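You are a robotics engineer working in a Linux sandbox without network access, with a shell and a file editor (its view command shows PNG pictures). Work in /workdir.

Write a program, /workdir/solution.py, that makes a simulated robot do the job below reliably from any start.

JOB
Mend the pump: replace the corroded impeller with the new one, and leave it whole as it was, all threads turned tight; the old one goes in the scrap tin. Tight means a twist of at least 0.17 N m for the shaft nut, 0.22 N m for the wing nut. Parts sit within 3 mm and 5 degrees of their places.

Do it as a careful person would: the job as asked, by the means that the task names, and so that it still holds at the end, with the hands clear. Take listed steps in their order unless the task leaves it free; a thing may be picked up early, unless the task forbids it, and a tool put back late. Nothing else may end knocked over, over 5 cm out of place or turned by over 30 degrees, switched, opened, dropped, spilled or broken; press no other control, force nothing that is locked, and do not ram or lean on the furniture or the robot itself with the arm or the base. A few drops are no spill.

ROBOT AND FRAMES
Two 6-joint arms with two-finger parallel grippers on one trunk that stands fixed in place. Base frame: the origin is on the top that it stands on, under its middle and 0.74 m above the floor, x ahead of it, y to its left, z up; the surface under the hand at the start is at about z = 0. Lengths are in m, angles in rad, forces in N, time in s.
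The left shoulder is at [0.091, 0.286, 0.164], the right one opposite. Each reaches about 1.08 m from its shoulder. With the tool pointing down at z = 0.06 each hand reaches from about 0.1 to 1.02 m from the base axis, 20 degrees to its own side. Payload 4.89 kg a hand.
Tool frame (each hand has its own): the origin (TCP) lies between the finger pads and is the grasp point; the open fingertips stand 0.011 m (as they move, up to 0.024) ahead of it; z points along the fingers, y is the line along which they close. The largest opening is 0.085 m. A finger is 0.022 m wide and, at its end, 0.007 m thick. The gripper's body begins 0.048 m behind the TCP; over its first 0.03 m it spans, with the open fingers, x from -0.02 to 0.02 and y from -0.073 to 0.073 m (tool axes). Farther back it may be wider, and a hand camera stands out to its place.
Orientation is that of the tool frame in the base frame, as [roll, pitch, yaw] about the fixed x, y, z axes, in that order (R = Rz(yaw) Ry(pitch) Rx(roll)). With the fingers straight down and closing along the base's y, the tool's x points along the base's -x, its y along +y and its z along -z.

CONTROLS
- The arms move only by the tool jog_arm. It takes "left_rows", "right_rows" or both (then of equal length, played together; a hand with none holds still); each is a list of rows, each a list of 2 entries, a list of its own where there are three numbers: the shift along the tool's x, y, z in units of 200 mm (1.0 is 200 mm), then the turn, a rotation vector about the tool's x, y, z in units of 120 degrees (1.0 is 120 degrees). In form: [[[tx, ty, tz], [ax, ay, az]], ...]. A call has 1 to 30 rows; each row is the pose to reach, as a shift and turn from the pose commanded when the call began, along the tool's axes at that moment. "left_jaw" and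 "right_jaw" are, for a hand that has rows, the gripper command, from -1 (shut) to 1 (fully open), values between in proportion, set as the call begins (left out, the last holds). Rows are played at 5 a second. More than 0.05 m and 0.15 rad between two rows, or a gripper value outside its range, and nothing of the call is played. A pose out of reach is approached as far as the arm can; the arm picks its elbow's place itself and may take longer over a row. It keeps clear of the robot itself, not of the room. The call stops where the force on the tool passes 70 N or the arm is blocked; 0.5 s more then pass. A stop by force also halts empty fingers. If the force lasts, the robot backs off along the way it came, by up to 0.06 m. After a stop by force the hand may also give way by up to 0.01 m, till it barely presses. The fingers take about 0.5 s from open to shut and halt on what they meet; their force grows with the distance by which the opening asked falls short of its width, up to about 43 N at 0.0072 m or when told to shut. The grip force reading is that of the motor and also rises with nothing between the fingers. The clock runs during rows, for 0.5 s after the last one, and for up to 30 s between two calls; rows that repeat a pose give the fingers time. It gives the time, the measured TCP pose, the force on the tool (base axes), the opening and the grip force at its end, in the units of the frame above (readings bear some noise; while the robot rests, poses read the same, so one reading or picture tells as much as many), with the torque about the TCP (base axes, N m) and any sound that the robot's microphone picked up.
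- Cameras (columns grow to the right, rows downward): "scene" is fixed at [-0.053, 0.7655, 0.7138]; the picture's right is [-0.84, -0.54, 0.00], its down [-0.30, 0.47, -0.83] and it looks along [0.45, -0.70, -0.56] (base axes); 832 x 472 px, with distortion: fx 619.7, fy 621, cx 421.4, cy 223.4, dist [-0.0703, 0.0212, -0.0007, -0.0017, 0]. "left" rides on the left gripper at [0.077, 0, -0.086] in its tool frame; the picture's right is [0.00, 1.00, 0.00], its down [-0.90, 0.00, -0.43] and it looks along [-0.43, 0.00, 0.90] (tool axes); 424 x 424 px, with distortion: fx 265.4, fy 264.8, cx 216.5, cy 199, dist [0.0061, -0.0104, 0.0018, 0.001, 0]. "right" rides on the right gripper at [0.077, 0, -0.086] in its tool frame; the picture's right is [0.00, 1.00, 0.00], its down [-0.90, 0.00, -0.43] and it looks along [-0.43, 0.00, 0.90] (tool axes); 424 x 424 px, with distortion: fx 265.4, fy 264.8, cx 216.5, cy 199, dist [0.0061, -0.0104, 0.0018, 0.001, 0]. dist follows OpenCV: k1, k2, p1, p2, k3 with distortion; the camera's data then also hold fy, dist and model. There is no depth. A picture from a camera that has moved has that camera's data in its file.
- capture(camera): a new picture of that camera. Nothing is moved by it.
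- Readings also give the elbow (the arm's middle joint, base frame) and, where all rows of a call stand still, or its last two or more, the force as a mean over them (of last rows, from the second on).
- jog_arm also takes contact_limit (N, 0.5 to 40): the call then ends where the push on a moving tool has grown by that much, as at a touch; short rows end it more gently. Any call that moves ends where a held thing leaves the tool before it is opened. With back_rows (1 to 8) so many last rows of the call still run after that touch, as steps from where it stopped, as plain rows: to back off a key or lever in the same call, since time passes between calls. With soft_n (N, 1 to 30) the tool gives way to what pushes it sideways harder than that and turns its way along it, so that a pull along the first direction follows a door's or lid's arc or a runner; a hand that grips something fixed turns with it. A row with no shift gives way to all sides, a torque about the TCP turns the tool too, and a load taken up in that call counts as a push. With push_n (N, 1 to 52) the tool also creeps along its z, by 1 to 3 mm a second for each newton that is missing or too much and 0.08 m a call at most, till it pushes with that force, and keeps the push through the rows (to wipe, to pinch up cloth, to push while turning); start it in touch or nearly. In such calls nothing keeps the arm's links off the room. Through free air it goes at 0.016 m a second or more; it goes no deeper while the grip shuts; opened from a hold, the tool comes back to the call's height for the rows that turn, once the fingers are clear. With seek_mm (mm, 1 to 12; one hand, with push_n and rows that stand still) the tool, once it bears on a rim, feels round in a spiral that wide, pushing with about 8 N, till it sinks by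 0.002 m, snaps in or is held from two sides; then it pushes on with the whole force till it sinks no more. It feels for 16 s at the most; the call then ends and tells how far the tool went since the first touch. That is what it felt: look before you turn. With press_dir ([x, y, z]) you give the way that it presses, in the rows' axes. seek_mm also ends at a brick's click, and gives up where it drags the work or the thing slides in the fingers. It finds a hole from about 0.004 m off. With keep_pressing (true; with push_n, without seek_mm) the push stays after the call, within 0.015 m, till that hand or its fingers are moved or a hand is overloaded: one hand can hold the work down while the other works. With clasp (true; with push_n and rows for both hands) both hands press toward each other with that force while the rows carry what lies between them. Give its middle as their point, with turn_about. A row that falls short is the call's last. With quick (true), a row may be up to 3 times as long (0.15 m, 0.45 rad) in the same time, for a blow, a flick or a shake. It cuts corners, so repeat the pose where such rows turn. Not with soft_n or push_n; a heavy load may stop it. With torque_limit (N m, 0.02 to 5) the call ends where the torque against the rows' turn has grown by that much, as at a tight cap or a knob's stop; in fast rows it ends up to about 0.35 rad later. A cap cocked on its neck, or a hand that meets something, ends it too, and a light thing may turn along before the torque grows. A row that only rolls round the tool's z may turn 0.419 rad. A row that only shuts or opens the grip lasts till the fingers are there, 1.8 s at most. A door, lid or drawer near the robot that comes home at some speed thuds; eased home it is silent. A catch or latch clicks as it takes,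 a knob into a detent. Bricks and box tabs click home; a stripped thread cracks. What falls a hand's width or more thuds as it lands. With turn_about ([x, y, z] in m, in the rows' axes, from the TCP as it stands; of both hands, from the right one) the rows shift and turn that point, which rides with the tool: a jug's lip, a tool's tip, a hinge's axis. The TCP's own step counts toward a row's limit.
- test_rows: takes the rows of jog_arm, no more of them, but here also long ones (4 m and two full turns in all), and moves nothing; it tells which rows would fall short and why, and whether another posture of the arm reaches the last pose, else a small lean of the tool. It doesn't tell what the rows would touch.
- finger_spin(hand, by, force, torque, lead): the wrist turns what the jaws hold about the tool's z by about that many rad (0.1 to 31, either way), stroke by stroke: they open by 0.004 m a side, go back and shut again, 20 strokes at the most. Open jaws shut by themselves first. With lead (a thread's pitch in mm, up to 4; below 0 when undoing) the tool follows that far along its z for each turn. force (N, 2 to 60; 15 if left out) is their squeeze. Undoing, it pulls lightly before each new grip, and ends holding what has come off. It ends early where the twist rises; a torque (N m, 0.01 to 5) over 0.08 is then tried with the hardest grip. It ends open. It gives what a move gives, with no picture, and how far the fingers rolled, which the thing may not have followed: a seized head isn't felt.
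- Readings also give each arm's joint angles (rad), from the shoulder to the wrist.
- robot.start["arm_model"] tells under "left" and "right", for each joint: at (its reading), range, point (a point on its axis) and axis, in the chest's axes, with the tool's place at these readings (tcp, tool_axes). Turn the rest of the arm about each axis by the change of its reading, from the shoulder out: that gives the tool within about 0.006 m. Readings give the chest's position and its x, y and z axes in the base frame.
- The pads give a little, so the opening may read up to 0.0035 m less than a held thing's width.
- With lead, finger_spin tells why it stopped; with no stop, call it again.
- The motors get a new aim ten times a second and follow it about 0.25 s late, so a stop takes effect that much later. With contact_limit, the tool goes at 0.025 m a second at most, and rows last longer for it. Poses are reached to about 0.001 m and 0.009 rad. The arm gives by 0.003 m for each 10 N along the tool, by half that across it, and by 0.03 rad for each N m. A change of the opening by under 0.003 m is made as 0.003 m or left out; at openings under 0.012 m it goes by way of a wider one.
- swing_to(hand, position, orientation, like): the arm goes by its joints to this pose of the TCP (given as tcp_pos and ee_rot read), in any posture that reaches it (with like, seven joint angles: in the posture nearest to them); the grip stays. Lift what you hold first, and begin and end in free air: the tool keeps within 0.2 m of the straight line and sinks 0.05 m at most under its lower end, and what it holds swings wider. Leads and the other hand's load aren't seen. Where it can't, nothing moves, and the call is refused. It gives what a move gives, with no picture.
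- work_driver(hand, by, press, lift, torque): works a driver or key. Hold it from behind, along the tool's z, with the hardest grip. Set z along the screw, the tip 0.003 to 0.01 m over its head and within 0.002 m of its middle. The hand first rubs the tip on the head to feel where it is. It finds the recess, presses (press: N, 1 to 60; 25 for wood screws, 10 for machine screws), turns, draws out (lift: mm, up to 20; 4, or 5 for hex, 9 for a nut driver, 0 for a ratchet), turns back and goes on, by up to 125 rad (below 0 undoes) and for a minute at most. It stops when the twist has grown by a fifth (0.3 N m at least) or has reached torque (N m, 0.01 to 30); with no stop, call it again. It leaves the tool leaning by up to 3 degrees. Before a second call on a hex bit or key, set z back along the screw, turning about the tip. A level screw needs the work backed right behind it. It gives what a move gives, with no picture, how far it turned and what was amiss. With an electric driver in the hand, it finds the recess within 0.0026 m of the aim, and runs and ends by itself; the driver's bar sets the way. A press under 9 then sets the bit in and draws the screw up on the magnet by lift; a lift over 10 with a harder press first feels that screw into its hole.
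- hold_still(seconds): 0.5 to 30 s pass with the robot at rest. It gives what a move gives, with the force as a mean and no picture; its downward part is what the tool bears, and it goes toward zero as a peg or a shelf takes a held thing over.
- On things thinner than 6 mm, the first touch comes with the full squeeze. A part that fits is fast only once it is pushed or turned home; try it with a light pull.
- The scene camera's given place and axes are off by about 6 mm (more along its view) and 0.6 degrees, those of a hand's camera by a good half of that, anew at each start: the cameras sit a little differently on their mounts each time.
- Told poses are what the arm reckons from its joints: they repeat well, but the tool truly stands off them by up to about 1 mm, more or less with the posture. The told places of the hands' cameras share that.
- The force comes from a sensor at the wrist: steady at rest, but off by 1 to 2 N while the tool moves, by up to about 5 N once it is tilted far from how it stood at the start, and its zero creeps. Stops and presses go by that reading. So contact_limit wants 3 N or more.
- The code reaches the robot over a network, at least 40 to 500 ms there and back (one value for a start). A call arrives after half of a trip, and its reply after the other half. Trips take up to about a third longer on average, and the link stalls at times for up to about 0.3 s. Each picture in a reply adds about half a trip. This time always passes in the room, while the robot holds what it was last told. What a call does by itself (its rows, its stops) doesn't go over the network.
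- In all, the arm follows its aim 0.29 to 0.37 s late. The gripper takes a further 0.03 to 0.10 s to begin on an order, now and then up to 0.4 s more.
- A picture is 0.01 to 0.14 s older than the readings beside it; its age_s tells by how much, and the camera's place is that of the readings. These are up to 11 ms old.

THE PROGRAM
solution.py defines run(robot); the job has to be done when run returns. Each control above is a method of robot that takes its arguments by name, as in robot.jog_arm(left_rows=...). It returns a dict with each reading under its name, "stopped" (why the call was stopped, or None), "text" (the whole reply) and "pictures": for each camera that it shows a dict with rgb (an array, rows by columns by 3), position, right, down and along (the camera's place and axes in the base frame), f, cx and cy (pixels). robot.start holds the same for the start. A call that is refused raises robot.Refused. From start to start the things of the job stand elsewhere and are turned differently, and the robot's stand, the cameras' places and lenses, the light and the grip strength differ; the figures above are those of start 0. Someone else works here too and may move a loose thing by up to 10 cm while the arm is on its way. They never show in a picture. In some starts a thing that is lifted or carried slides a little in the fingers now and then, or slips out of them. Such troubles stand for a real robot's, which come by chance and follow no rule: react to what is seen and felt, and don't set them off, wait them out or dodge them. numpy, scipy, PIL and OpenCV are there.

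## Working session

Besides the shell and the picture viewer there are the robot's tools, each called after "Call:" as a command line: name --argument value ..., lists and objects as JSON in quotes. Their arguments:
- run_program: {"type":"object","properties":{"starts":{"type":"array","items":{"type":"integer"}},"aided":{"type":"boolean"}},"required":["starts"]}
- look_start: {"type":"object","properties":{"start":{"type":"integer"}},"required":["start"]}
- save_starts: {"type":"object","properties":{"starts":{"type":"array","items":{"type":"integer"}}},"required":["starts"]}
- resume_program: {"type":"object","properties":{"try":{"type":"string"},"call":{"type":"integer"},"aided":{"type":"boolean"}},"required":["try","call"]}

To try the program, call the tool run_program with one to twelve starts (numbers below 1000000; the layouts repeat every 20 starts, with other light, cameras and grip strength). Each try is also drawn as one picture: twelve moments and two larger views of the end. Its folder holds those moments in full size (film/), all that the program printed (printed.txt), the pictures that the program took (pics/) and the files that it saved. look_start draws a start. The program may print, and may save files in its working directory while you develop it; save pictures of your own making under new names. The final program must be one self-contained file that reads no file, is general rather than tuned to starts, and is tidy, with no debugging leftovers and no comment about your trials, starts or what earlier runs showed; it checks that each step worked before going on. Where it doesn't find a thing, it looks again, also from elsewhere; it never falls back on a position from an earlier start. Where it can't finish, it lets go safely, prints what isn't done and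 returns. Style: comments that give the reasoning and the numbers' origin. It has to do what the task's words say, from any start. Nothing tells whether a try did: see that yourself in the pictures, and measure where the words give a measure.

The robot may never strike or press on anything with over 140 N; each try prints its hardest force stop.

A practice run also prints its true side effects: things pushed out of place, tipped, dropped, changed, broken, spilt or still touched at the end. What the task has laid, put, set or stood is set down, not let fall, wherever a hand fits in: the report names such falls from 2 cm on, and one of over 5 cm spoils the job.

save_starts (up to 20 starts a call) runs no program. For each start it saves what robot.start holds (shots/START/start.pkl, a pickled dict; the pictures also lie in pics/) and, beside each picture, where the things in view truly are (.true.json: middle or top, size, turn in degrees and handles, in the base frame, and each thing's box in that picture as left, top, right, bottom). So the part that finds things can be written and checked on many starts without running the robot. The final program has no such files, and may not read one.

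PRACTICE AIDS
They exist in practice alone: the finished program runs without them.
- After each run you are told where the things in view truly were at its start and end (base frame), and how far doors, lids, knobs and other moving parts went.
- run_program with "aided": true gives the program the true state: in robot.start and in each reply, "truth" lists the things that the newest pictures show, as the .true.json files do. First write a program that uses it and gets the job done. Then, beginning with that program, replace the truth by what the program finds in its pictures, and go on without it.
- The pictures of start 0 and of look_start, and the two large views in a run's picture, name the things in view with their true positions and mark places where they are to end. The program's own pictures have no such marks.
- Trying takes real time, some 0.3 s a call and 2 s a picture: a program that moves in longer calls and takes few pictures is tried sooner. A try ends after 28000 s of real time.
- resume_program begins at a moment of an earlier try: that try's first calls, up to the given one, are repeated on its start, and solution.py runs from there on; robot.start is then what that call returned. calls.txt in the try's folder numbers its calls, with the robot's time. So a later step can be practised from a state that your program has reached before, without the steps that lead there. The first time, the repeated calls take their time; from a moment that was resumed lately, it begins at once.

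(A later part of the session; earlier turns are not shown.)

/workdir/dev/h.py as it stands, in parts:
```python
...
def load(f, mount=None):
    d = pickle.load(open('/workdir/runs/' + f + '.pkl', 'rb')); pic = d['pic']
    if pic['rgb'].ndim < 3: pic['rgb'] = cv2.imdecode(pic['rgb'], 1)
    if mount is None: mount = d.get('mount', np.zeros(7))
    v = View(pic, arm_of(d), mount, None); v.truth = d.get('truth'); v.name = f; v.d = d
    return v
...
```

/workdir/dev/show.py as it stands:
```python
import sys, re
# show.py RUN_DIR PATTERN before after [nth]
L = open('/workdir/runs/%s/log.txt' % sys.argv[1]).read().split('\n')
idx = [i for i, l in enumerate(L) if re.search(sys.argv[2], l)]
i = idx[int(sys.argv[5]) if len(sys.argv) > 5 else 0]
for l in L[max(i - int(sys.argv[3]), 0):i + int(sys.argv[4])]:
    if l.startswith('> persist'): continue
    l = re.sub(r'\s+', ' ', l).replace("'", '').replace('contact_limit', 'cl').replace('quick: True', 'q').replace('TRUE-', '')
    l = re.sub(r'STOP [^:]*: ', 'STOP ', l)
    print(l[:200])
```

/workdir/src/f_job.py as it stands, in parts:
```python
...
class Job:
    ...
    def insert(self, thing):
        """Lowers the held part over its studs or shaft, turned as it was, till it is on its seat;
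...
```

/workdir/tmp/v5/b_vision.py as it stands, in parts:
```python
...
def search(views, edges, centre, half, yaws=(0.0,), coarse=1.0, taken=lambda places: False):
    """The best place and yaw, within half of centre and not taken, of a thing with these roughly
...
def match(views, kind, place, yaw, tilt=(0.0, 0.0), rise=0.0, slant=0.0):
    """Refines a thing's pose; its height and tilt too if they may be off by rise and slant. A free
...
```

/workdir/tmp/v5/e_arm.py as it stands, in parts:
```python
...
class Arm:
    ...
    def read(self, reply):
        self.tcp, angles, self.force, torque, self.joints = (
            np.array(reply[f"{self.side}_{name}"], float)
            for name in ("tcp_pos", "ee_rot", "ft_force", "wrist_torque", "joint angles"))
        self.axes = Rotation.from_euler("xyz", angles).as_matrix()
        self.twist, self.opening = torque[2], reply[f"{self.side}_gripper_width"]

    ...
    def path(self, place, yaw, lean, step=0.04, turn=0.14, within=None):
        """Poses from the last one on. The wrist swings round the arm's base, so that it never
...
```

View /workdir/tmp/end129.png

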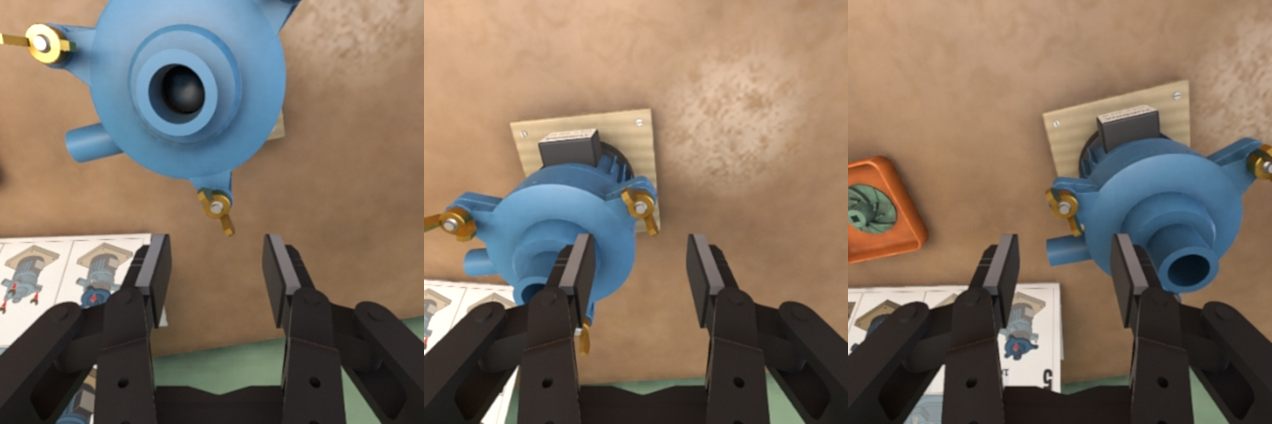

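```bash
cd /workdir && ls runs | sed 's/_start.*//' | uniq -c | tr '\n' ' '; echo; cat dev/x_drop.py; cat > dev/slips.py <<'EOF'
import re, glob, sys, numpy as np
for f in sorted(glob.glob('/workdir/runs/0[12]*_start*/log.txt')):
    L = open(f).read().split('\n'); step = None; pump = None
    if any(l.startswith('EXPERIMENT') for l in L) and len(sys.argv) < 2: continue
    for i, l in enumerate(L):
        m = re.match(r'PUMP \[(.*?)\]', l)
        if m: pump = np.array(m[1].split(), float)
        m = re.match(r'> (take_off|put_on|throw_out|tighten) <(.*?) \[', l)
        if m: step = m[1], m[2]
        if l.startswith('#') and 'held thing left' in l and step and pump is not None:
            p = np.array(re.search(r'\[([-\d. ]+)\] y', l)[1].split(), float)
            fo = next((x for x in L[i:] if x.startswith('FOUND') or 'GiveUp' in x), '')
            print(f.split('/')[-2], step[0], step[1], 'r %.3f z %.3f' % (np.hypot(*(p - pump)[:2]), p[2]), '|', re.sub(r'<[a-z 0-9]*', '', fo)[6:95])
EOF
python dev/slips.py
```

```text
      1 002       1 003       1 004       3 005       1 006       2 007       4 008       1 009       1 010       1 011      12 012      12 013      12 014      12 015       2 016      12 017       8 018       1 019      12 020       2 021      12 022      12 023      12 024      12 025 

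# ---- experiment: let parts slip at random moments of their carries; the program has to recover by itself
_D = {'left': None, 'rng': None}
P_EARLY, P_MID = 0.55, 0.25
_play = Arm.play
def play(self, poses, opening=None, **options):
    job = _S['job']
    if _D['left'] is not None and job and job.held and self.side == 'left' and opening is None and poses[-1][0][2] > self.aim[2] - 0.001 and abs(poses[-1][1] - self.yaw) + np.linalg.norm(poses[-1][0] - self.aim) > 0.01 and sys._getframe(2).f_code.co_name != 'takes_thread':
        if _D['left'] < len(poses) - 1:
            k = _D['left']; _D['left'] = None
            if k: _play(self, poses[:k], **options)
            _p('DROP', job.held.name, 'from', np.round(self.tcp, 3), 'rel', np.round(self.tcp - job.pump, 3)[:2])
            _play(self, poses[k:k + 3], min(self.opening + 0.02, 0.085))
            _play(self, [(self.aim + 0.03 * UP, self.yaw, self.lean)]); _play(self, [(self.aim, self.yaw, self.lean)] * 2, 0.0)
            self.take_measured_pose()
            return 'the held thing left the tool (staged)'
        _D['left'] -= len(poses) - 1
    return _play(self, poses, opening, **options)
Arm.play = play
_persist = Job.persist
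def persist(job, step, thing):
    if _D['rng'] is None: _D['rng'] = np.random.default_rng(int(job.arm.eye[0] * 1e7) + int(job.pump[0] * 1e6))
    rng = _D['rng']; u = rng.random()
    _D['left'] = None if step.__name__ == 'tighten' else int(rng.integers(1, 5)) if u < P_EARLY else int(rng.integers(5, 26)) if u < P_EARLY + P_MID and thing.kind is not COVER else None
    _persist(job, step, thing); _D['left'] = None
Job.persist = persist
014_start39 put_on new impeller r 0.238 z 0.250 | eUp: the new impeller is nowhere to be seen
015_start47 take_off cover r 0.000 z 0.240 | eUp: the cover is nowhere to be seen
015_start57 take_off shaft nut r 0.161 z 0.089 | 
015_start57 take_off shaft nut r 0.229 z 0.097 | 
016_start70 put_on diffuser plate r 0.247 z 0.083 | [ 0.3501 -0.071   0.    ] -0.000> [-0.  0.] fitted False err [0.1 0.  0. ] tilt 0
017_start60 put_on new impeller r 0.182 z 0.088 | [ 0.2811 -0.1954  0.0049] -0.003> [0. 0.] fitted False err [  18.1 -165.4    4.9] tilt 0
017_start66 put_on wing nut 3 r 0.074 z 0.207 | [0.2527 0.0354 0.1684] 0.270> [-0. -0.] fitted True err [-0.3 -0.6 -1.6] tilt 0
017_start68 put_on wing nut 1 r 0.172 z 0.226 | [ 0.3584 -0.0831  0.    ] 3.365> [0. 0.] fitted False err [-0.6 -0.1  0. ] tilt 0
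017_start74 put_on shaft nut r 0.353 z 0.279 | [ 0.2896 -0.1638  0.02  ] -0.118> [-0. -0.] fitted False 
018_start80 put_on wing nut 1 r 0.222 z 0.226 | [0.4679 0.3073 0.    ] 1.755> [ 0. -0.] fitted False err [-0.1 -0.7  0. ] tilt 0
018_start82 take_off shaft nut r 0.001 z 0.233 | [0.311  0.0959 0.1407] 1.714> [ 0. -0.] fitted False err [ 1.  -2.1  8.7] tilt 148
018_start87 put_on new impeller r 0.139 z 0.091 | [0.3253 0.0205 0.    ] -0.809> [0. 0.] fitted False err [-0.7 -0.5  0. ] tilt 0
018_start89 put_on new impeller r 0.162 z 0.251 | [0.504  0.1302 0.    ] 0.027> [0. 0.] fitted False err [-0.   0.2  0. ] tilt 0
018_start89 put_on new impeller r 0.125 z 0.252 | [0.4733 0.13   0.    ] 0.607> [0. 0.] fitted False err [-0.7 -0.   0. ] tilt 0
020_start100 take_off wing nut 2 r 0.388 z 0.143 | [0.6094 0.3716 0.    ] 1.924> [-0.  0.] fitted False 
020_start100 put_on cover r 0.389 z 0.384 | eUp: the cover is nowhere to be seen standing
020_start101 take_off wing nut 1 r 0.340 z 0.239 | [0.4763 0.2737 0.    ] 0.752> [0. 0.] fitted False 
020_start102 put_on shaft nut r 0.307 z 0.239 | [0.4498 0.4195 0.    ] 2.293> [-0. -0.] fitted False 
020_start106 put_on shaft nut r 0.506 z 0.240 | [0.6233 0.4712 0.003 ] 1.645> [-0.  0.] fitted False 
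021_start13 take_off shaft nut r 0.453 z 0.077 | [0.6272 0.4661 0.    ] 1.633> [-0.  0.] fitted False tipped 180 err [0.2 0.1 0. ] tilt 18
021_start13 take_off shaft nut r 0.482 z 0.080 | [0.6215 0.4708 0.    ] 1.635> [-0.  0.] fitted False tipped 180 err [ 0.5 -0.2  0. ] tilt
022_start11 take_off wing nut 2 r 0.402 z 0.075 | [0.5706 0.43   0.    ] -1.099> [0. 0.] fitted False tipped 0 err [ 0.6 -0.   0. ] tilt 0
022_start13 take_off wing nut 3 r 0.074 z 0.238 | [ 0.2559 -0.0903  0.0034] 0.914> [-0.  0.] fitted False tipped 90 err [  20.9 -171.3  -18
022_start13 take_off shaft nut r 0.393 z 0.027 | [0.4706 0.5317 0.    ] 3.499> [-0.  0.] fitted False tipped 0 err [-0.4 -0.3  0. ] tilt 0
022_start17 take_off cover r 0.001 z 0.241 | [0.2905 0.1508 0.155 ] 0.001> [ 0. -0.] fitted True tipped 0 err [ 0.5 -0.2  0. ] tilt 0
023_start32 take_off cover r 0.128 z 0.171 | [0.0629 0.128  0.0114] 0.039> [0. 0.] fitted False tipped 0 err [-0.1 -0.  11.4] tilt 180
023_start32 take_off cover r 0.360 z 0.328 | [0.5986 0.0711 0.    ] 1.758> [-0. -0.] fitted False tipped 118 err [-0.4 -3.9  6. ] tilt
023_start36 take_off wing nut 3 r 0.475 z 0.279 | [0.5296 0.5069 0.    ] -0.013> [0. 0.] fitted False tipped 0 err [-0.4  0.9  0. ] tilt 0
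023_start36 take_off shaft nut r 0.435 z 0.079 | [0.665  0.4212 0.    ] -0.595> [-0.  0.] fitted False tipped 0 err [0.  1.2 0. ] tilt 0
023_start36 take_off shaft nut r 0.493 z 0.059 | [0.487  0.5738 0.    ] -1.412> [0. 0.] fitted False tipped 0 err [-1.   0.8  0. ] tilt 0
023_start39 take_off shaft nut r 0.407 z 0.059 | [0.5212 0.2648 0.    ] -2.119> [-0.  0.] fitted False tipped 0 err [ 0.2 -0.2  0. ] tilt 
024_start114 put_on cover r 0.203 z 0.258 | [0.5419 0.1403 0.    ] 0.001> [-0.  0.] fitted False tipped 0 
024_start115 put_on new impeller r 0.187 z 0.233 | [ 0.1808 -0.0294  0.    ] -0.470> [-0. -0.] fitted False tipped 0 
024_start116 put_on wing nut 1 r 0.182 z 0.226 | [0.4475 0.2833 0.    ] -3.453> [0. 0.] fitted False tipped 0 
024_start117 put_on shaft nut r 0.209 z 0.046 | [ 0.1783 -0.0261  0.    ] -2.669> [ 0. -0.] fitted False tipped 0 
024_start118 throw_out corroded impeller r 0.001 z 0.214 | [0.2903 0.1496 0.131 ] 0.031> [-0. -0.] fitted True tipped 0 
024_start119 put_on shaft nut r 0.213 z 0.047 | [0.3303 0.3099 0.    ] 1.848> [-0.  0.] fitted False tipped 0 
025_start125 take_off shaft nut r 0.236 z 0.233 | [0.3514 0.1631 0.    ] 0.744> [0. 0.] fitted False tipped 90 
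025_start126 take_off diffuser plate r 0.236 z 0.234 | [0.4826 0.2423 0.    ] -0.003> [-0.  0.] fitted False tipped 0 
025_start126 put_on shaft nut r 0.505 z 0.074 | [0.5721 0.5202 0.    ] 1.644> [0. 0.] fitted False tipped 0 
025_start127 take_off shaft nut r 0.000 z 0.203 | [0.2895 0.1501 0.1635] 1.768> [-0.  0.] fitted True tipped 0 
025_start127 put_on new impeller r 0.146 z 0.221 | [0.3412 0.0173 0.    ] -0.434> [-0. -0.] fitted False tipped 0 
025_start127 put_on shaft nut r 0.329 z 0.238 | [0.5391 0.4646 0.    ] 2.662> [-0.  0.] fitted False tipped 180 
025_start129 put_on diffuser plate r 0.160 z 0.231 | [0.1778 0.1485 0.    ] -0.000> [-0.  0.] fitted False tipped 0 
025_start129 put_on wing nut 1 r 0.152 z 0.245 | [0.2485 0.0062 0.    ] 2.445> [0. 0.] fitted False tipped 0 
025_start129 put_on wing nut 1 r 0.171 z 0.053 | [0.2491 0.0071 0.    ] 2.419> [0. 0.] fitted False tipped 0 
025_start129 put_on wing nut 1 r 0.225 z 0.056 | [0.4214 0.3606 0.    ] 2.541> [ 0. -0.] fitted False tipped 0 
```

```bash
cd /workdir && grep -l "^DROP" runs/*/log.txt | sed 's/_start.*//' | uniq -c; python - <<'EOF'
import re, glob, numpy as np
for f in sorted(glob.glob('/workdir/runs/0[12]*_start*/log.txt')):
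    L = open(f).read().split('\n')
    for i, l in enumerate(L):
        m = re.match(r'DROP (shaft nut|wing nut \d) from \[(.*?)\] rel \[(.*?)\]', l)
        if m and np.hypot(*np.array(m[3].split(), float)) < 0.11:
            fo = next((x for x in L[i:] if x.startswith('FOUND') or 'GiveUp' in x), '')
            print(f.split('/')[-2], m[1], 'z', m[2].split()[2], 'rel', m[3], '|', re.sub(r'<[a-z 0-9]*', '', fo)[6:130])
EOF
python dev/show.py 018_start82 "held thing left" 3 40 | cut -c1-190; cat runs/018_start82/printed.txt | tail -3
```

```text
     12 runs/015
      8 runs/018
      1 runs/019
      2 runs/021
     10 runs/022
     12 runs/023
015_start40 wing nut 1 z 0.238 rel 0.075 0.    | 
015_start40 wing nut 3 z 0.207 rel -0.037 -0.064 | 
015_start40 shaft nut z 0.226 rel  0. -0. | 
015_start40 wing nut 2 z 0.245 rel 0.099 0.043 | 
015_start41 wing nut 1 z 0.259 rel  0.074 -0.    | 
015_start41 wing nut 2 z 0.223 rel -0.037  0.064 | 
015_start41 wing nut 3 z 0.225 rel -0.037 -0.064 | 
015_start42 wing nut 3 z 0.206 rel -0.037 -0.064 | 
015_start43 wing nut 1 z 0.223 rel  0.074 -0.    | 
015_start43 wing nut 3 z 0.257 rel -0.037 -0.064 | 
015_start44 wing nut 2 z 0.238 rel -0.037  0.063 | 
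015_start44 wing nut 3 z 0.205 rel -0.037 -0.065 | 
015_start44 shaft nut z 0.233 rel 0.06  0.004 | 
015_start46 wing nut 1 z 0.259 rel  0.074 -0.    | 
015_start46 wing nut 2 z 0.258 rel -0.038  0.064 | 
015_start46 wing nut 3 z 0.258 rel -0.037 -0.065 | 
015_start49 shaft nut z 0.218 rel  0. -0. | 
015_start50 wing nut 2 z 0.208 rel -0.037  0.064 | 
015_start50 wing nut 3 z 0.258 rel  0.028 -0.029 | 
015_start50 shaft nut z 0.195 rel 0. 0. | 
015_start53 shaft nut z 0.233 rel 0.027 0.008 | 
015_start53 wing nut 3 z 0.226 rel  0.023 -0.037 | 
015_start53 wing nut 2 z 0.226 rel 0.059 0.074 | 
015_start56 wing nut 1 z 0.258 rel 0.074 0.    | 
015_start56 wing nut 2 z 0.2 rel -0.037  0.064 | 
015_start56 shaft nut z 0.202 rel  0. -0. | 
015_start56 wing nut 3 z 0.265 rel -0.007 -0.051 | 
015_start57 wing nut 2 z 0.2 rel -0.037  0.063 | 
015_start57 shaft nut z 0.234 rel 0.026 0.009 | 
018_start80 wing nut 1 z 0.223 rel 0.074 0.    | [0.3637 0.1496 0.1705] 1.212> [ 0. -0.] fitted True err [-0.3 -0.4 -0.5] tilt 0
018_start80 wing nut 2 z 0.223 rel -0.037  0.064 | [0.2528 0.214  0.1705] 1.224> [ 0. -0.] fitted True err [-0.2 -0.  -0.5] tilt 0
018_start80 shaft nut z 0.225 rel  0. -0. | [0.2898 0.1498 0.1635] 1.768> [0. 0.] fitted True err [-0.2 -0.2  0.5] tilt 0
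018_start80 wing nut 3 z 0.246 rel  0.08  -0.039 | [0.3666 0.112  0.0226] 0.854> [ 0. -0.] fitted False err [-0.4  0.   0.6] tilt 0
018_start82 wing nut 1 z 0.298 rel 0.103 0.009 | [0.4497 0.1085 0.    ] 1.282> [ 0. -0.] fitted False err [-0.3 -0.5  0. ] tilt 0
018_start84 wing nut 1 z 0.259 rel  0.074 -0.001 | [0.2896 0.2293 0.1295] 1.549> [ 0. -0.] fitted False err [-13.4  15.3 -33.5] tilt 0
018_start87 wing nut 1 z 0.216 rel  0.075 -0.    | [0.3636 0.1501 0.1703] 1.112> [0. 0.] fitted True err [-0.4  0.1 -0.7] tilt 0
018_start87 wing nut 2 z 0.238 rel -0.037  0.064 | [0.2526 0.2141 0.1709] 1.224> [ 0. -0.] fitted True err [-0.4  0.1 -0.1] tilt 0
018_start87 shaft nut z 0.218 rel  0. -0. | [0.2896 0.1499 0.1634] 1.766> [ 0. -0.] fitted True err [-0.4 -0.1  0.4] tilt 0
018_start89 wing nut 3 z 0.225 rel  0.076 -0.074 | [0.3062 0.2122 0.1698] -1.403> [-0.  0.] fitted False err [ 3.2 -1.8  6.8] tilt 0
018_start91 wing nut 2 z 0.224 rel -0.037  0.065 | [0.2026 0.2648 0.1701] 1.609> [-0.  0.] fitted True err [-0.4  0.8 -0.9] tilt 0
018_start91 wing nut 3 z 0.223 rel -0.037 -0.064 | [0.203  0.1366 0.1698] 0.679> [0. 0.] fitted True err [-0.   0.6 -1.2] tilt 0
018_start92 wing nut 1 z 0.223 rel 0.074 0.    | [0.2641 0.15   0.1707] 1.008> [-0. -0.] fitted True err [ 0.1  0.  -0.3] tilt 0
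018_start92 shaft nut z 0.217 rel 0. 0. | [0.1903 0.1502 0.1634] 1.586> [ 0. -0.] fitted True err [0.3 0.2 0.4] tilt 0
018_start93 shaft nut z 0.21 rel 0.    0.001 | [0.29   0.1499 0.1634] 1.769> [-0.  0.] fitted True err [ 0.  -0.1  0.4] tilt 0
019_start91 wing nut 2 z 0.224 rel -0.037  0.065 | [0.2026 0.2648 0.1701] 1.609> [-0.  0.] fitted True err [-0.4  0.8 -0.9] tilt 0
#67 t=153.8 l r3 {jaw: -0.11} [0.5299 0.147 0.2979] y0.854 F [-0.8 -0.1 0.3] Tz -0.03 w 0.0376 g 0.1 TEXT [heard: thud] IN-HAND [135.8 182.4 135.2] tilt 0 yaw -139
#68 t=154.8 l r1 {} [0.5298 0.1468 0.3279] y0.856 F [-0.4 -0.1 0.3] Tz -0.02 w 0.0376 g 0.1 IN-HAND [135.4 183.1 164.5] tilt 0 yaw -139
#69 t=156.3 l r2 {jaw: -1.0} [0.5299 0.1468 0.3279] y0.856 F [-0.1 -0.6 -0.3] Tz -0.02 w 0.0 g 30.7 IN-HAND [135.5 182.8 164.9] tilt 0 yaw -139
!! Setback: the held thing left the tool (staged)
> recover <wing nut 1 [0.4138 0.0997 0.1708] 1.117>
#70 t=157.8 l r3 {jaw: -0.25} [0.5299 0.1467 0.3278] y0.856 F [-0.2 -0.5 -0.1] Tz -0.03 w 0.0319 g 0.0 
#71 t=159.6 l r5 {} [0.5297 0.1468 0.3778] y0.856 F [-0.4 -0.5 -0.4] Tz -0.02 w 0.0319 g 0.0 
> find <wing nut 1 [0.5299 0.1467 0.3024] 0.848>
> look_round [0.5299 0.1467 0. ]
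#72 t=161.1 l r3 {q} [0.5206 0.1895 0.3777] y1.397 F [-0.1 -0.8 0.3] Tz -0.01 w 0.0319 g 0.1 
#73 t=163.2 l r6 {} [0.5199 0.1897 0.2001] y1.395 F [-0.1 -0.3 0.7] Tz 0.0 w 0.0319 g 0.1 
#74 t=164.4 l r2 {q, jaw: 1.0} [0.5207 0.19 0.2003] y1.404 F [-0.4 -0.4 0.7] Tz -0.01 w 0.0851 g 0.1 
#75 t=164.4 capture m-c [0.7 0. 0.3]
#76 t=167.0 l r7 {q, jaw: 1.0} [0.5196 0.1893 0.2 ] y-0.201 F [-0.1 -0.3 0.3] Tz 0.0 w 0.0851 g 0.1 
#77 t=167.0 capture m-c [-0.4 -0.7 0. ]
#78 t=169.6 l r7 {q, jaw: 1.0} [0.5202 0.1907 0.1997] y-1.801 F [-0.4 -0.8 0.3] Tz 0.0 w 0.0851 g 0.1 
#79 t=169.6 capture m-c [ 0.2 0.7 -0.3]
LOCATE 0.48 [ 0.4497 0.1085 -0.0006] 1.28 [ 0. -0.]
FOUND <wing nut 1 [0.4497 0.1085 0. ] 1.282> [ 0. -0.] fitted False err [-0.3 -0.5 0. ] tilt 0
> take_off <wing nut 1 [0.4497 0.1085 0. ] 1.282>
> pick_up <wing nut 1 [0.4497 0.1085 0. ] 1.282>
#80 t=174.3 l r2 {} [0.5203 0.1905 0.2173] y-1.800 F [-0.3 0. -0.5] Tz -0.02 w 0.0851 g 0.0 
#81 t=175.9 l r4 {q, jaw: -0.25} [0.4505 0.1117 0.2171] y-1.856 F [ 0.2 -0.4 0.2] Tz -0.01 w 0.0319 g 0.1 
#82 t=182.6 l r29 {cl: 8} [0.4507 0.1115 0.0772] y-1.857 F [-0.2 -0.9 0.3] Tz 0.0 w 0.0319 g 0.1 
#83 t=182.6 capture m-c [0.2 0.2 0. ]
SEE wing nut 1 True pic 83 agree 0.60 [0.45 0.1088 0. ] 1.284 moved [0.3 0.3] err [-0. -0.2 0. ] dyaw -0.4 tilt 0
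> grasp <wing nut 1 [0.45 0.1088 0. ] 1.284> -1.8578 0.2000
#84 t=184.2 l r2 {} [0.4507 0.1115 0.0773] y-1.857 F [ 0. -0.7 -0.1] Tz -0.01 w 0.0319 g 0.1 
#85 t=187.5 l r12 {cl: 6} [0.4511 0.1114 0.027 ] y-1.857 F [-0.2 -1.1 0.4] Tz 0.0 w 0.0319 g 0.1 
#86 t=189.2 l r3 {jaw: -1.0} [0.4511 0.1114 0.027 ] y-1.857 F [ 0.1 -0.9 0.7] Tz 0.0 w 0.0179 g 37.6 
#87 t=189.2 capture m-c [ 0.3 -0.2 -0.2]
SEE wing nut 1 True pic 87 agree 0.69 [0.4503 0.1089 0. ] 1.285 moved [0.3 0.1] err [ 0.3 -0.1 0. ] dyaw -0.4 tilt 0
#88 t=191.4 l r5 {} [0.451 0.1119 0.0771] y-1.857 F [ 0.2 -0.6 -0.7] Tz -0.04 w 0.0179 g 37.8 IN-HAND [ 2.3 -0.1 27.2] tilt 0 yaw -180
> lay_down
#89 t=193.1 l r4 {} [0.4507 0.1119 0.1769] y-1.857 F [-0.2 -1.2 -0.7] Tz -0.02 w 0.0179 g 37.6 IN-HAND [ 2.3 0.2 27. ] tilt 0 yaw -180
#90 t=195.5 l r8 {} [0.6413 0.2328 0.177 ] y-1.857 F [-0.5 -1.5 -0.1] Tz -0.01 w 0.0179 g 38.0 IN-HAND [ 2.5 0.5 27. ] tilt 0 yaw -180
#91 t=197.2 l r4 {} [0.6416 0.2324 0.0765] y-1.856 F [-0.1 -1. 0.3] Tz -0.01 w 0.0179 g 37.9 IN-HAND [ 2.7 0.1 26.5] tilt 0 yaw -180
> set_down [0.6407 0.2325 0.027 ] 0.0000
#92 t=199.9 l r9 {cl: 4} [0.6414 0.2323 0.0393] y-1.857 F [-0.1 -0.8 0.2] Tz -0.01 w 0.0179 g 37.4 IN-HAND [ 3. 0.3 27.2] tilt 0 yaw -180
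#93 t=202.8 l r15 {cl: 3} [0.6414 0.2322 0.0271] y-1.857 F [ 0.4 -0.9 0.8] Tz -0.02 w 0.0179 g 37.6 STOP the force on the tool changed by as muc IN-HAND [ 3.1 0.3 27. ] tilt 0 yaw -180
> let_go
#94 t=204.5 l r3 {jaw: -0.25} [0.6414 0.2322 0.0271] y-1.857 F [-0.1 -0.7 0.7] Tz 0.0 w 0.0315 g 0.0 
#95 t=206.3 l r5 {} [0.6411 0.232 0.0772] y-1.857 F [ 0.5 -1.1 -0.4] Tz -0.05 w 0.0315 g 0.2 
Stopped: the fingers did not close on the shaft nut. Not done: take off the shaft nut; throw out the corroded impeller; put on the new impeller; put on the shaft nut; tighten the shaft nut; put on the diffuser plate; put on the cover; put on the wing nut 1; put on the wing nut 2; put on the wing nut 3; tighten the wing nut 1; tighten the wing nut 2; tighten the wing nut 3.
t 927.6 calls 441
```

```bash
cd /workdir && grep -n "held thing left" runs/018_start82/log.txt | cut -c1-100; python dev/show.py 018_start82 "^#.*held thing left" 0 60 | cut -c1-170 | grep -vE "jaw: 1.0" | head -60
```

```text
100:!! Setback: the held thing left the tool (staged)
282:!! Setback: the held thing left the tool (staged)
388:#260 t=623.5 l r5 {} [0.3393 0.1001 0.2333] y1.711 F [-0.5 -0.1  0.4] Tz -0.03 w 0.0 g 27.0 STOP
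389:!! Setback: stopped in row 5 (left hand): the held thing left the tool; the commanded pose is no
#260 t=623.5 l r5 {} [0.3393 0.1001 0.2333] y1.711 F [-0.5 -0.1 0.4] Tz -0.03 w 0.0 g 27.0 STOP the held thing left the tool; the comman IN-HAND [ -2.2 29.9 101.1] tilt 1
!! Setback: stopped in row 5 (left hand): the held thing left the tool; the commanded pose is now the measured one
> recover <shaft nut [0.3398 0.0998 0.1634] 1.716>
#261 t=625.0 l r3 {jaw: -0.09} [0.3393 0.1001 0.2332] y1.711 F [-0.5 -0.1 0.2] Tz -0.04 w 0.0388 g 0.1 NUT z 0.132 yaw 96
#262 t=626.8 l r5 {} [0.3392 0.1001 0.2836] y1.711 F [-0.2 0. 0.2] Tz -0.03 w 0.0388 g 0.0 NUT z 0.132 yaw 96
> find <shaft nut [0.3395 0.1001 0.2068] 1.714>
> look_round [0.3395 0.1001 0. ]
#263 t=628.1 l r2 {} [0.3395 0.1001 0.2998] y1.711 F [-0.5 -0.4 0.1] Tz -0.01 w 0.0388 g 0.1 NUT z 0.132 yaw 96
#264 t=629.8 l r4 {q} [0.3402 0.1001 0.2997] y1.063 F [-0.5 -0.2 0.5] Tz -0.02 w 0.0388 g 0.1 NUT z 0.132 yaw 96
#266 t=631.0 capture m-c [ 0.2 0.1 -0.3]
#268 t=633.6 capture m-c [0. 0.1 0.5]
#270 t=636.3 capture m-c [0. 0.1 0. ]
LOCATE 0.67 [0.311 0.0959 0.1407] 1.71 [ 0. -0.]
FOUND <shaft nut [0.311 0.0959 0.1407] 1.714> [ 0. -0.] fitted False err [ 1. -2.1 8.7] tilt 148
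> take_off <shaft nut [0.311 0.0959 0.1407] 1.714>
> pick_up <shaft nut [0.311 0.0959 0.1407] 1.714>
#271 t=640.1 l r4 {q, jaw: -0.09} [0.3115 0.0957 0.2997] y-3.000 F [ 0.2 -0.1 0.5] Tz -0.02 w 0.038 g 0.1 
#272 t=641.8 l r4 {} [0.3111 0.0966 0.2174] y-2.999 F [-0.7 0. 1.1] Tz -0.01 w 0.038 g 0.0 
#273 t=641.8 capture m-c [0.1 0.7 0.2]
SEE shaft nut True pic 273 agree 0.65 [0.3104 0.0946 0.1407] 1.714 moved [-0.6 -1.3] err [ 0.4 -3.4 8.7] dyaw 2.2 tilt 148
> grasp <shaft nut [0.3104 0.0946 0.1407] 1.714> -2.9989 0.0000
#274 t=643.4 l r2 {} [0.3106 0.0943 0.2173] y-2.999 F [-0.2 -0.1 0.6] Tz -0.01 w 0.038 g 0.1 
#275 t=646.2 l r11 {cl: 6} [0.3107 0.094 0.1774] y-2.999 F [-0.5 0.8 2. ] Tz -0.02 w 0.038 g 0.1 STOP the force on the tool changed by as muc 
!! Setback: the hand met something on its way
> recover <shaft nut [0.3104 0.0946 0.1407] 1.714>
#276 t=647.6 l r3 {jaw: 0.22} [0.3107 0.094 0.1774] y-2.999 F [-0.3 0.2 0.9] Tz -0.01 w 0.0521 g 0.0 
#277 t=649.5 l r5 {} [0.31 0.0949 0.2276] y-2.999 F [-0.4 -0.4 0. ] Tz -0.02 w 0.0521 g 0.2 
> find <shaft nut [0.3104 0.0946 0.1407] 1.714>
> look_round [0.3104 0.0946 0. ]
#278 t=651.0 l r3 {} [0.3111 0.0937 0.3002] y-2.999 F [-0.7 0. 0.1] Tz -0.03 w 0.0521 g 0.1 
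#279 t=654.8 l r15 {q} [0.3103 0.0899 0.3 ] y1.004 F [-0.4 -0.2 0.4] Tz -0.01 w 0.0521 g 0.0 
#281 t=656.1 capture m-c [ 0.3 -0.1 0. ]
#283 t=658.7 capture m-c [-0.3 0. -0.3]
#285 t=661.3 capture m-c [-0.2 -0.3 -0.2]
LOCATE 0.66 [0.3102 0.0966 0.1434] 1.71 [0. 0.]
FOUND <shaft nut [0.3102 0.0966 0.1434] 1.714> [0. 0.] fitted False err [ 0.2 -1.4 11.4] tilt 148
> take_off <shaft nut [0.3102 0.0966 0.1434] 1.714>
> pick_up <shaft nut [0.3102 0.0966 0.1434] 1.714>
#286 t=665.1 l r4 {q, jaw: -0.09} [0.3129 0.0968 0.3 ] y-3.000 F [ 0. -1. 0.8] Tz -0.05 w 0.0388 g 0.0 
#287 t=666.6 l r3 {} [0.3128 0.097 0.2212] y-2.998 F [ 0.3 -0.8 0.9] Tz -0.03 w 0.0388 g 0.0 
#288 t=666.6 capture m-c [-0.2 0. -0.4]
SEE shaft nut True pic 288 agree 0.59 [0.3094 0.0965 0.1434] 1.714 moved [-0.8 -0.1] err [-0.6 -1.5 11.4] dyaw 2.2 tilt 148
> grasp <shaft nut [0.3094 0.0965 0.1434] 1.714> -2.9989 0.2000
#289 t=668.2 l r2 {} [0.3117 0.0968 0.2212] y-2.998 F [ 0.4 -0.7 0.9] Tz -0.04 w 0.0388 g 0.0 
#290 t=671.2 l r11 {cl: 6} [0.3122 0.0966 0.1753] y-2.999 F [ 0.3 -1.1 2.5] Tz -0.02 w 0.0388 g 0.2 STOP the force on the tool changed by as muc 
!! Setback: the hand met something on its way
> recover <shaft nut [0.3094 0.0965 0.1434] 1.714>
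#291 t=672.7 l r3 {jaw: 0.24} [0.3122 0.0966 0.1753] y-2.999 F [ 0.3 -1.2 1.6] Tz -0.04 w 0.0528 g 0.1 
#292 t=674.6 l r5 {} [0.3125 0.0966 0.2251] y-2.998 F [-0.2 -0.7 0.4] Tz -0.05 w 0.0528 g 0.0 
> find <shaft nut [0.3094 0.0965 0.1434] 1.714>
> look_round [0.3094 0.0965 0. ]
#293 t=676.1 l r3 {} [0.3122 0.0967 0.3001] y-2.998 F [ 0.1 -1.2 0.5] Tz -0.05 w 0.0528 g 0.2 
#294 t=679.9 l r15 {q} [0.31 0.1 0.2999] y1.027 F [-0.1 0. 0.6] Tz -0.01 w 0.0528 g 0.1 
```

```bash
cd /workdir && python - <<'EOF'
import pickle, cv2, numpy as np, sys
sys.path.insert(0,'/workdir'); 
import types
m=types.ModuleType('x')
ims=[]
for n in (266,270,273,288):
    d=pickle.load(open('/workdir/runs/018_start82/%03d.pkl'%n,'rb'))
    im=cv2.imdecode(d['pic']['rgb'],1)[...,::-1] if d['pic']['rgb'].ndim<3 else d['pic']['rgb'][...,::-1]
    ims.append(im)
crop=lambda im,a,b,s: cv2.resize(im[b:b+s,a:a+s],(600,600),interpolation=cv2.INTER_CUBIC)
cv2.imwrite('/workdir/tmp/house.png',np.vstack([np.hstack([crop(ims[0],116,70,200),crop(ims[1],116,70,200)]),np.hstack([crop(ims[2],66,50,300),crop(ims[3],66,50,300)])]))
print([t for t in d['truth'] if t['name'] in ('shaft nut','corroded impeller')])
EOF
```

```text
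[{'name': 'shaft nut', 'centre': [0.31, 0.098, 0.148], 'size': [0.025, 0.025, 0.016], 'yaw': 96.0, 'tilt': 148, 'foot_top_z': [0.132, 0.164]}, {'name': 'corroded impeller', 'centre': [0.34, 0.1, 0.144], 'size': [0.076, 0.076, 0.026], 'yaw': -90.0, 'tilt': 0, 'foot_top_z': [0.131, 0.157]}]
```

View /workdir/tmp/house.png

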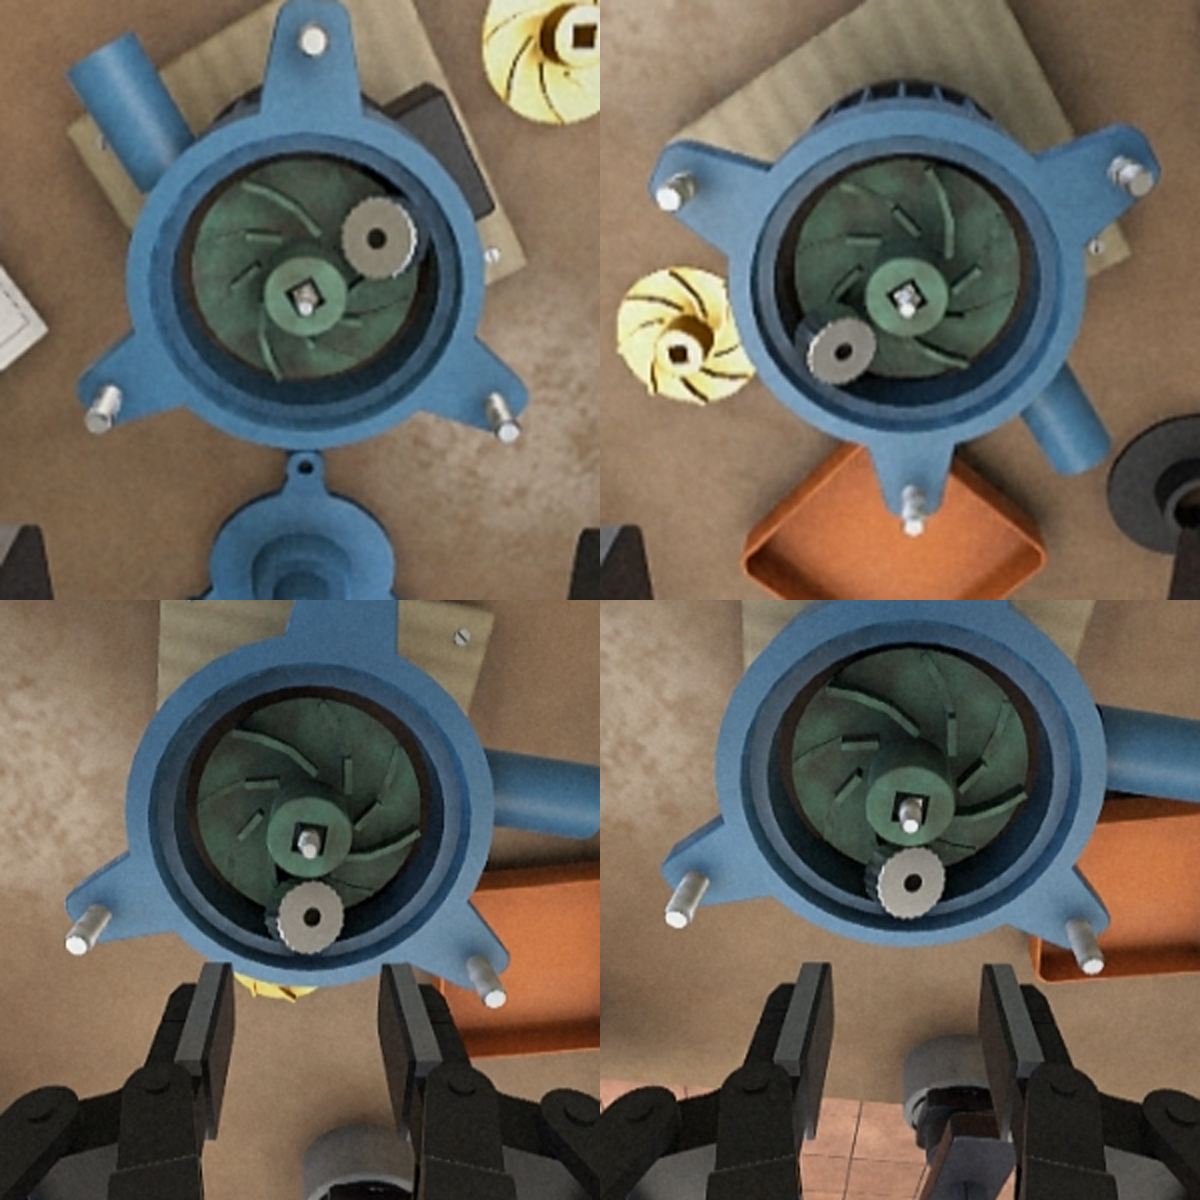

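```bash
cd /workdir && python dev/show.py 025_start127 "^#.*held thing left" 0 75 | grep -E "^(LOCATE|FOUND|> (find|look_round|survey|take_off))" | cut -c1-200; echo; grep -h -B1 "FOUND <shaft nut.*fitted True" runs/018_*/log.txt | grep LOCATE | cut -c1-120; cat dev/x_tip.py
```

```text
> find <shaft nut [0.2894 0.1502 0.1764] 1.768>
> look_round [0.2894 0.1502 0. ]
LOCATE 0.62 t0 [0.253 0.083 0.013] 1.77 | 0.60 t0 [0.29 0.15 0.163] 1.77 | 0.25 t180 [0.388 0.108 0.001] 1.77 | 0.10 t90 [0.197 0.112 0.001] 1.58
> look_round [0.2527 0.0833 0.013 ]
LOCATE 0.71 t0 [0.289 0.15 0.163] 1.77 | 0.36 t0 [0.264 0.083 0.008] 1.77 | 0.20 t180 [0.287 0.059 0.005] 1.77 | 0.09 t90 [0.228 0.059 0.003] 3.02
FOUND <shaft nut [0.2895 0.1501 0.1635] 1.768> [-0. 0.] fitted True tipped 0 
> take_off <shaft nut [0.2895 0.1501 0.1635] 1.768>

LOCATE 0.88 [0.2898 0.1498 0.1635] 1.77 [0. 0.]
LOCATE 0.88 [0.2896 0.1499 0.1634] 1.77 [ 0. -0.]
LOCATE 0.93 [0.1903 0.1502 0.1634] 1.59 [ 0. -0.]
LOCATE 0.94 [0.29   0.1499 0.1634] 1.77 [-0.  0.]

# ---- experiment: leave or drop the nuts at the wall and the pump's foot; the program has to fetch them
CYCLES = 6
def mend(job):
    parts, old, new = job.prepare(); arm = job.arm
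    for part in parts[:4]: job.persist(job.take_off, part)
    rng = np.random.default_rng(int(job.arm.eye[0] * 1e7) + int(job.pump[0] * 1e6))
    def again(nut): job.take(nut); job.lay_down()
    def tip(nut, where, tipped):
        poses = [p for p in job.grips(nut) if (p[2] > 0.5 and (nut.kind is SHAFT_NUT or nut.width(p[1]) > 0.03) if tipped else p[2] == 0)]
        pose, room = job.roomiest(poses, nut)
        if room < 0: return
        job.travel(pose[0] + HOVER * UP, *pose[1:]); job.see(nut, [job.look()]); job.grasp(nut, *pose[1:3]); job.note_hold(nut); arm.rise(HOVER)
        for _ in range(200):
            if where == 'wall': spot = np.array([job.bench.wall - rng.uniform(0.03, 0.09), rng.uniform(0.2, 0.75), 0.035 + rng.uniform(0, 0.03)])
            else: spot = job.pump + rng.uniform(0.085, 0.12) * heading(rng.uniform(-PI, PI)) + rng.uniform(0.04, 0.22) * UP
            if where != 'wall' and job.bench.clearance(at_height(spot, 0.0), job.posts(nut)) < -0.015: continue
            pose, room = job.roomiest([(spot, yaw, -0.9 if tipped else 0.0, 0.06) for yaw in arm.yaw + rng.uniform(-3, 3, 6)])
            if room > 0.002: break
        else: return
        job.travel(*pose[:3]); _p('DROP', nut.name, where, 'from', np.round(arm.tcp, 3), 'wall %.2f' % job.bench.wall, 'rel', np.round(arm.tcp - job.pump, 3)[:2])
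        arm.grip(0.06); job.follow_hold(); job.held = None; arm.rise(HOVER)
    for k in range(CYCLES):
        if k == 3:
            for part in parts[4:]: job.persist(job.take_off, part)
        nut = parts[(0, 1, 2, 5, 5, 0)[k]]
        try: tip(nut, ('wall', 'pump', 'pump', 'wall', 'pump', 'wall')[k], rng.random() < 0.4)
        except Setback: pass
        try: job.recover(nut); job.persist(again, nut)
        except (GiveUp, Setback) as e:
            _p('CYCLE failed', nut.name, e, _true(nut, nut.place)[1])
            job.stand_back()
            if nut is parts[5]: return
            continue
        _p('CYCLE done', nut.name, _true(nut, nut.place)[1])
Job.mend = mend
```

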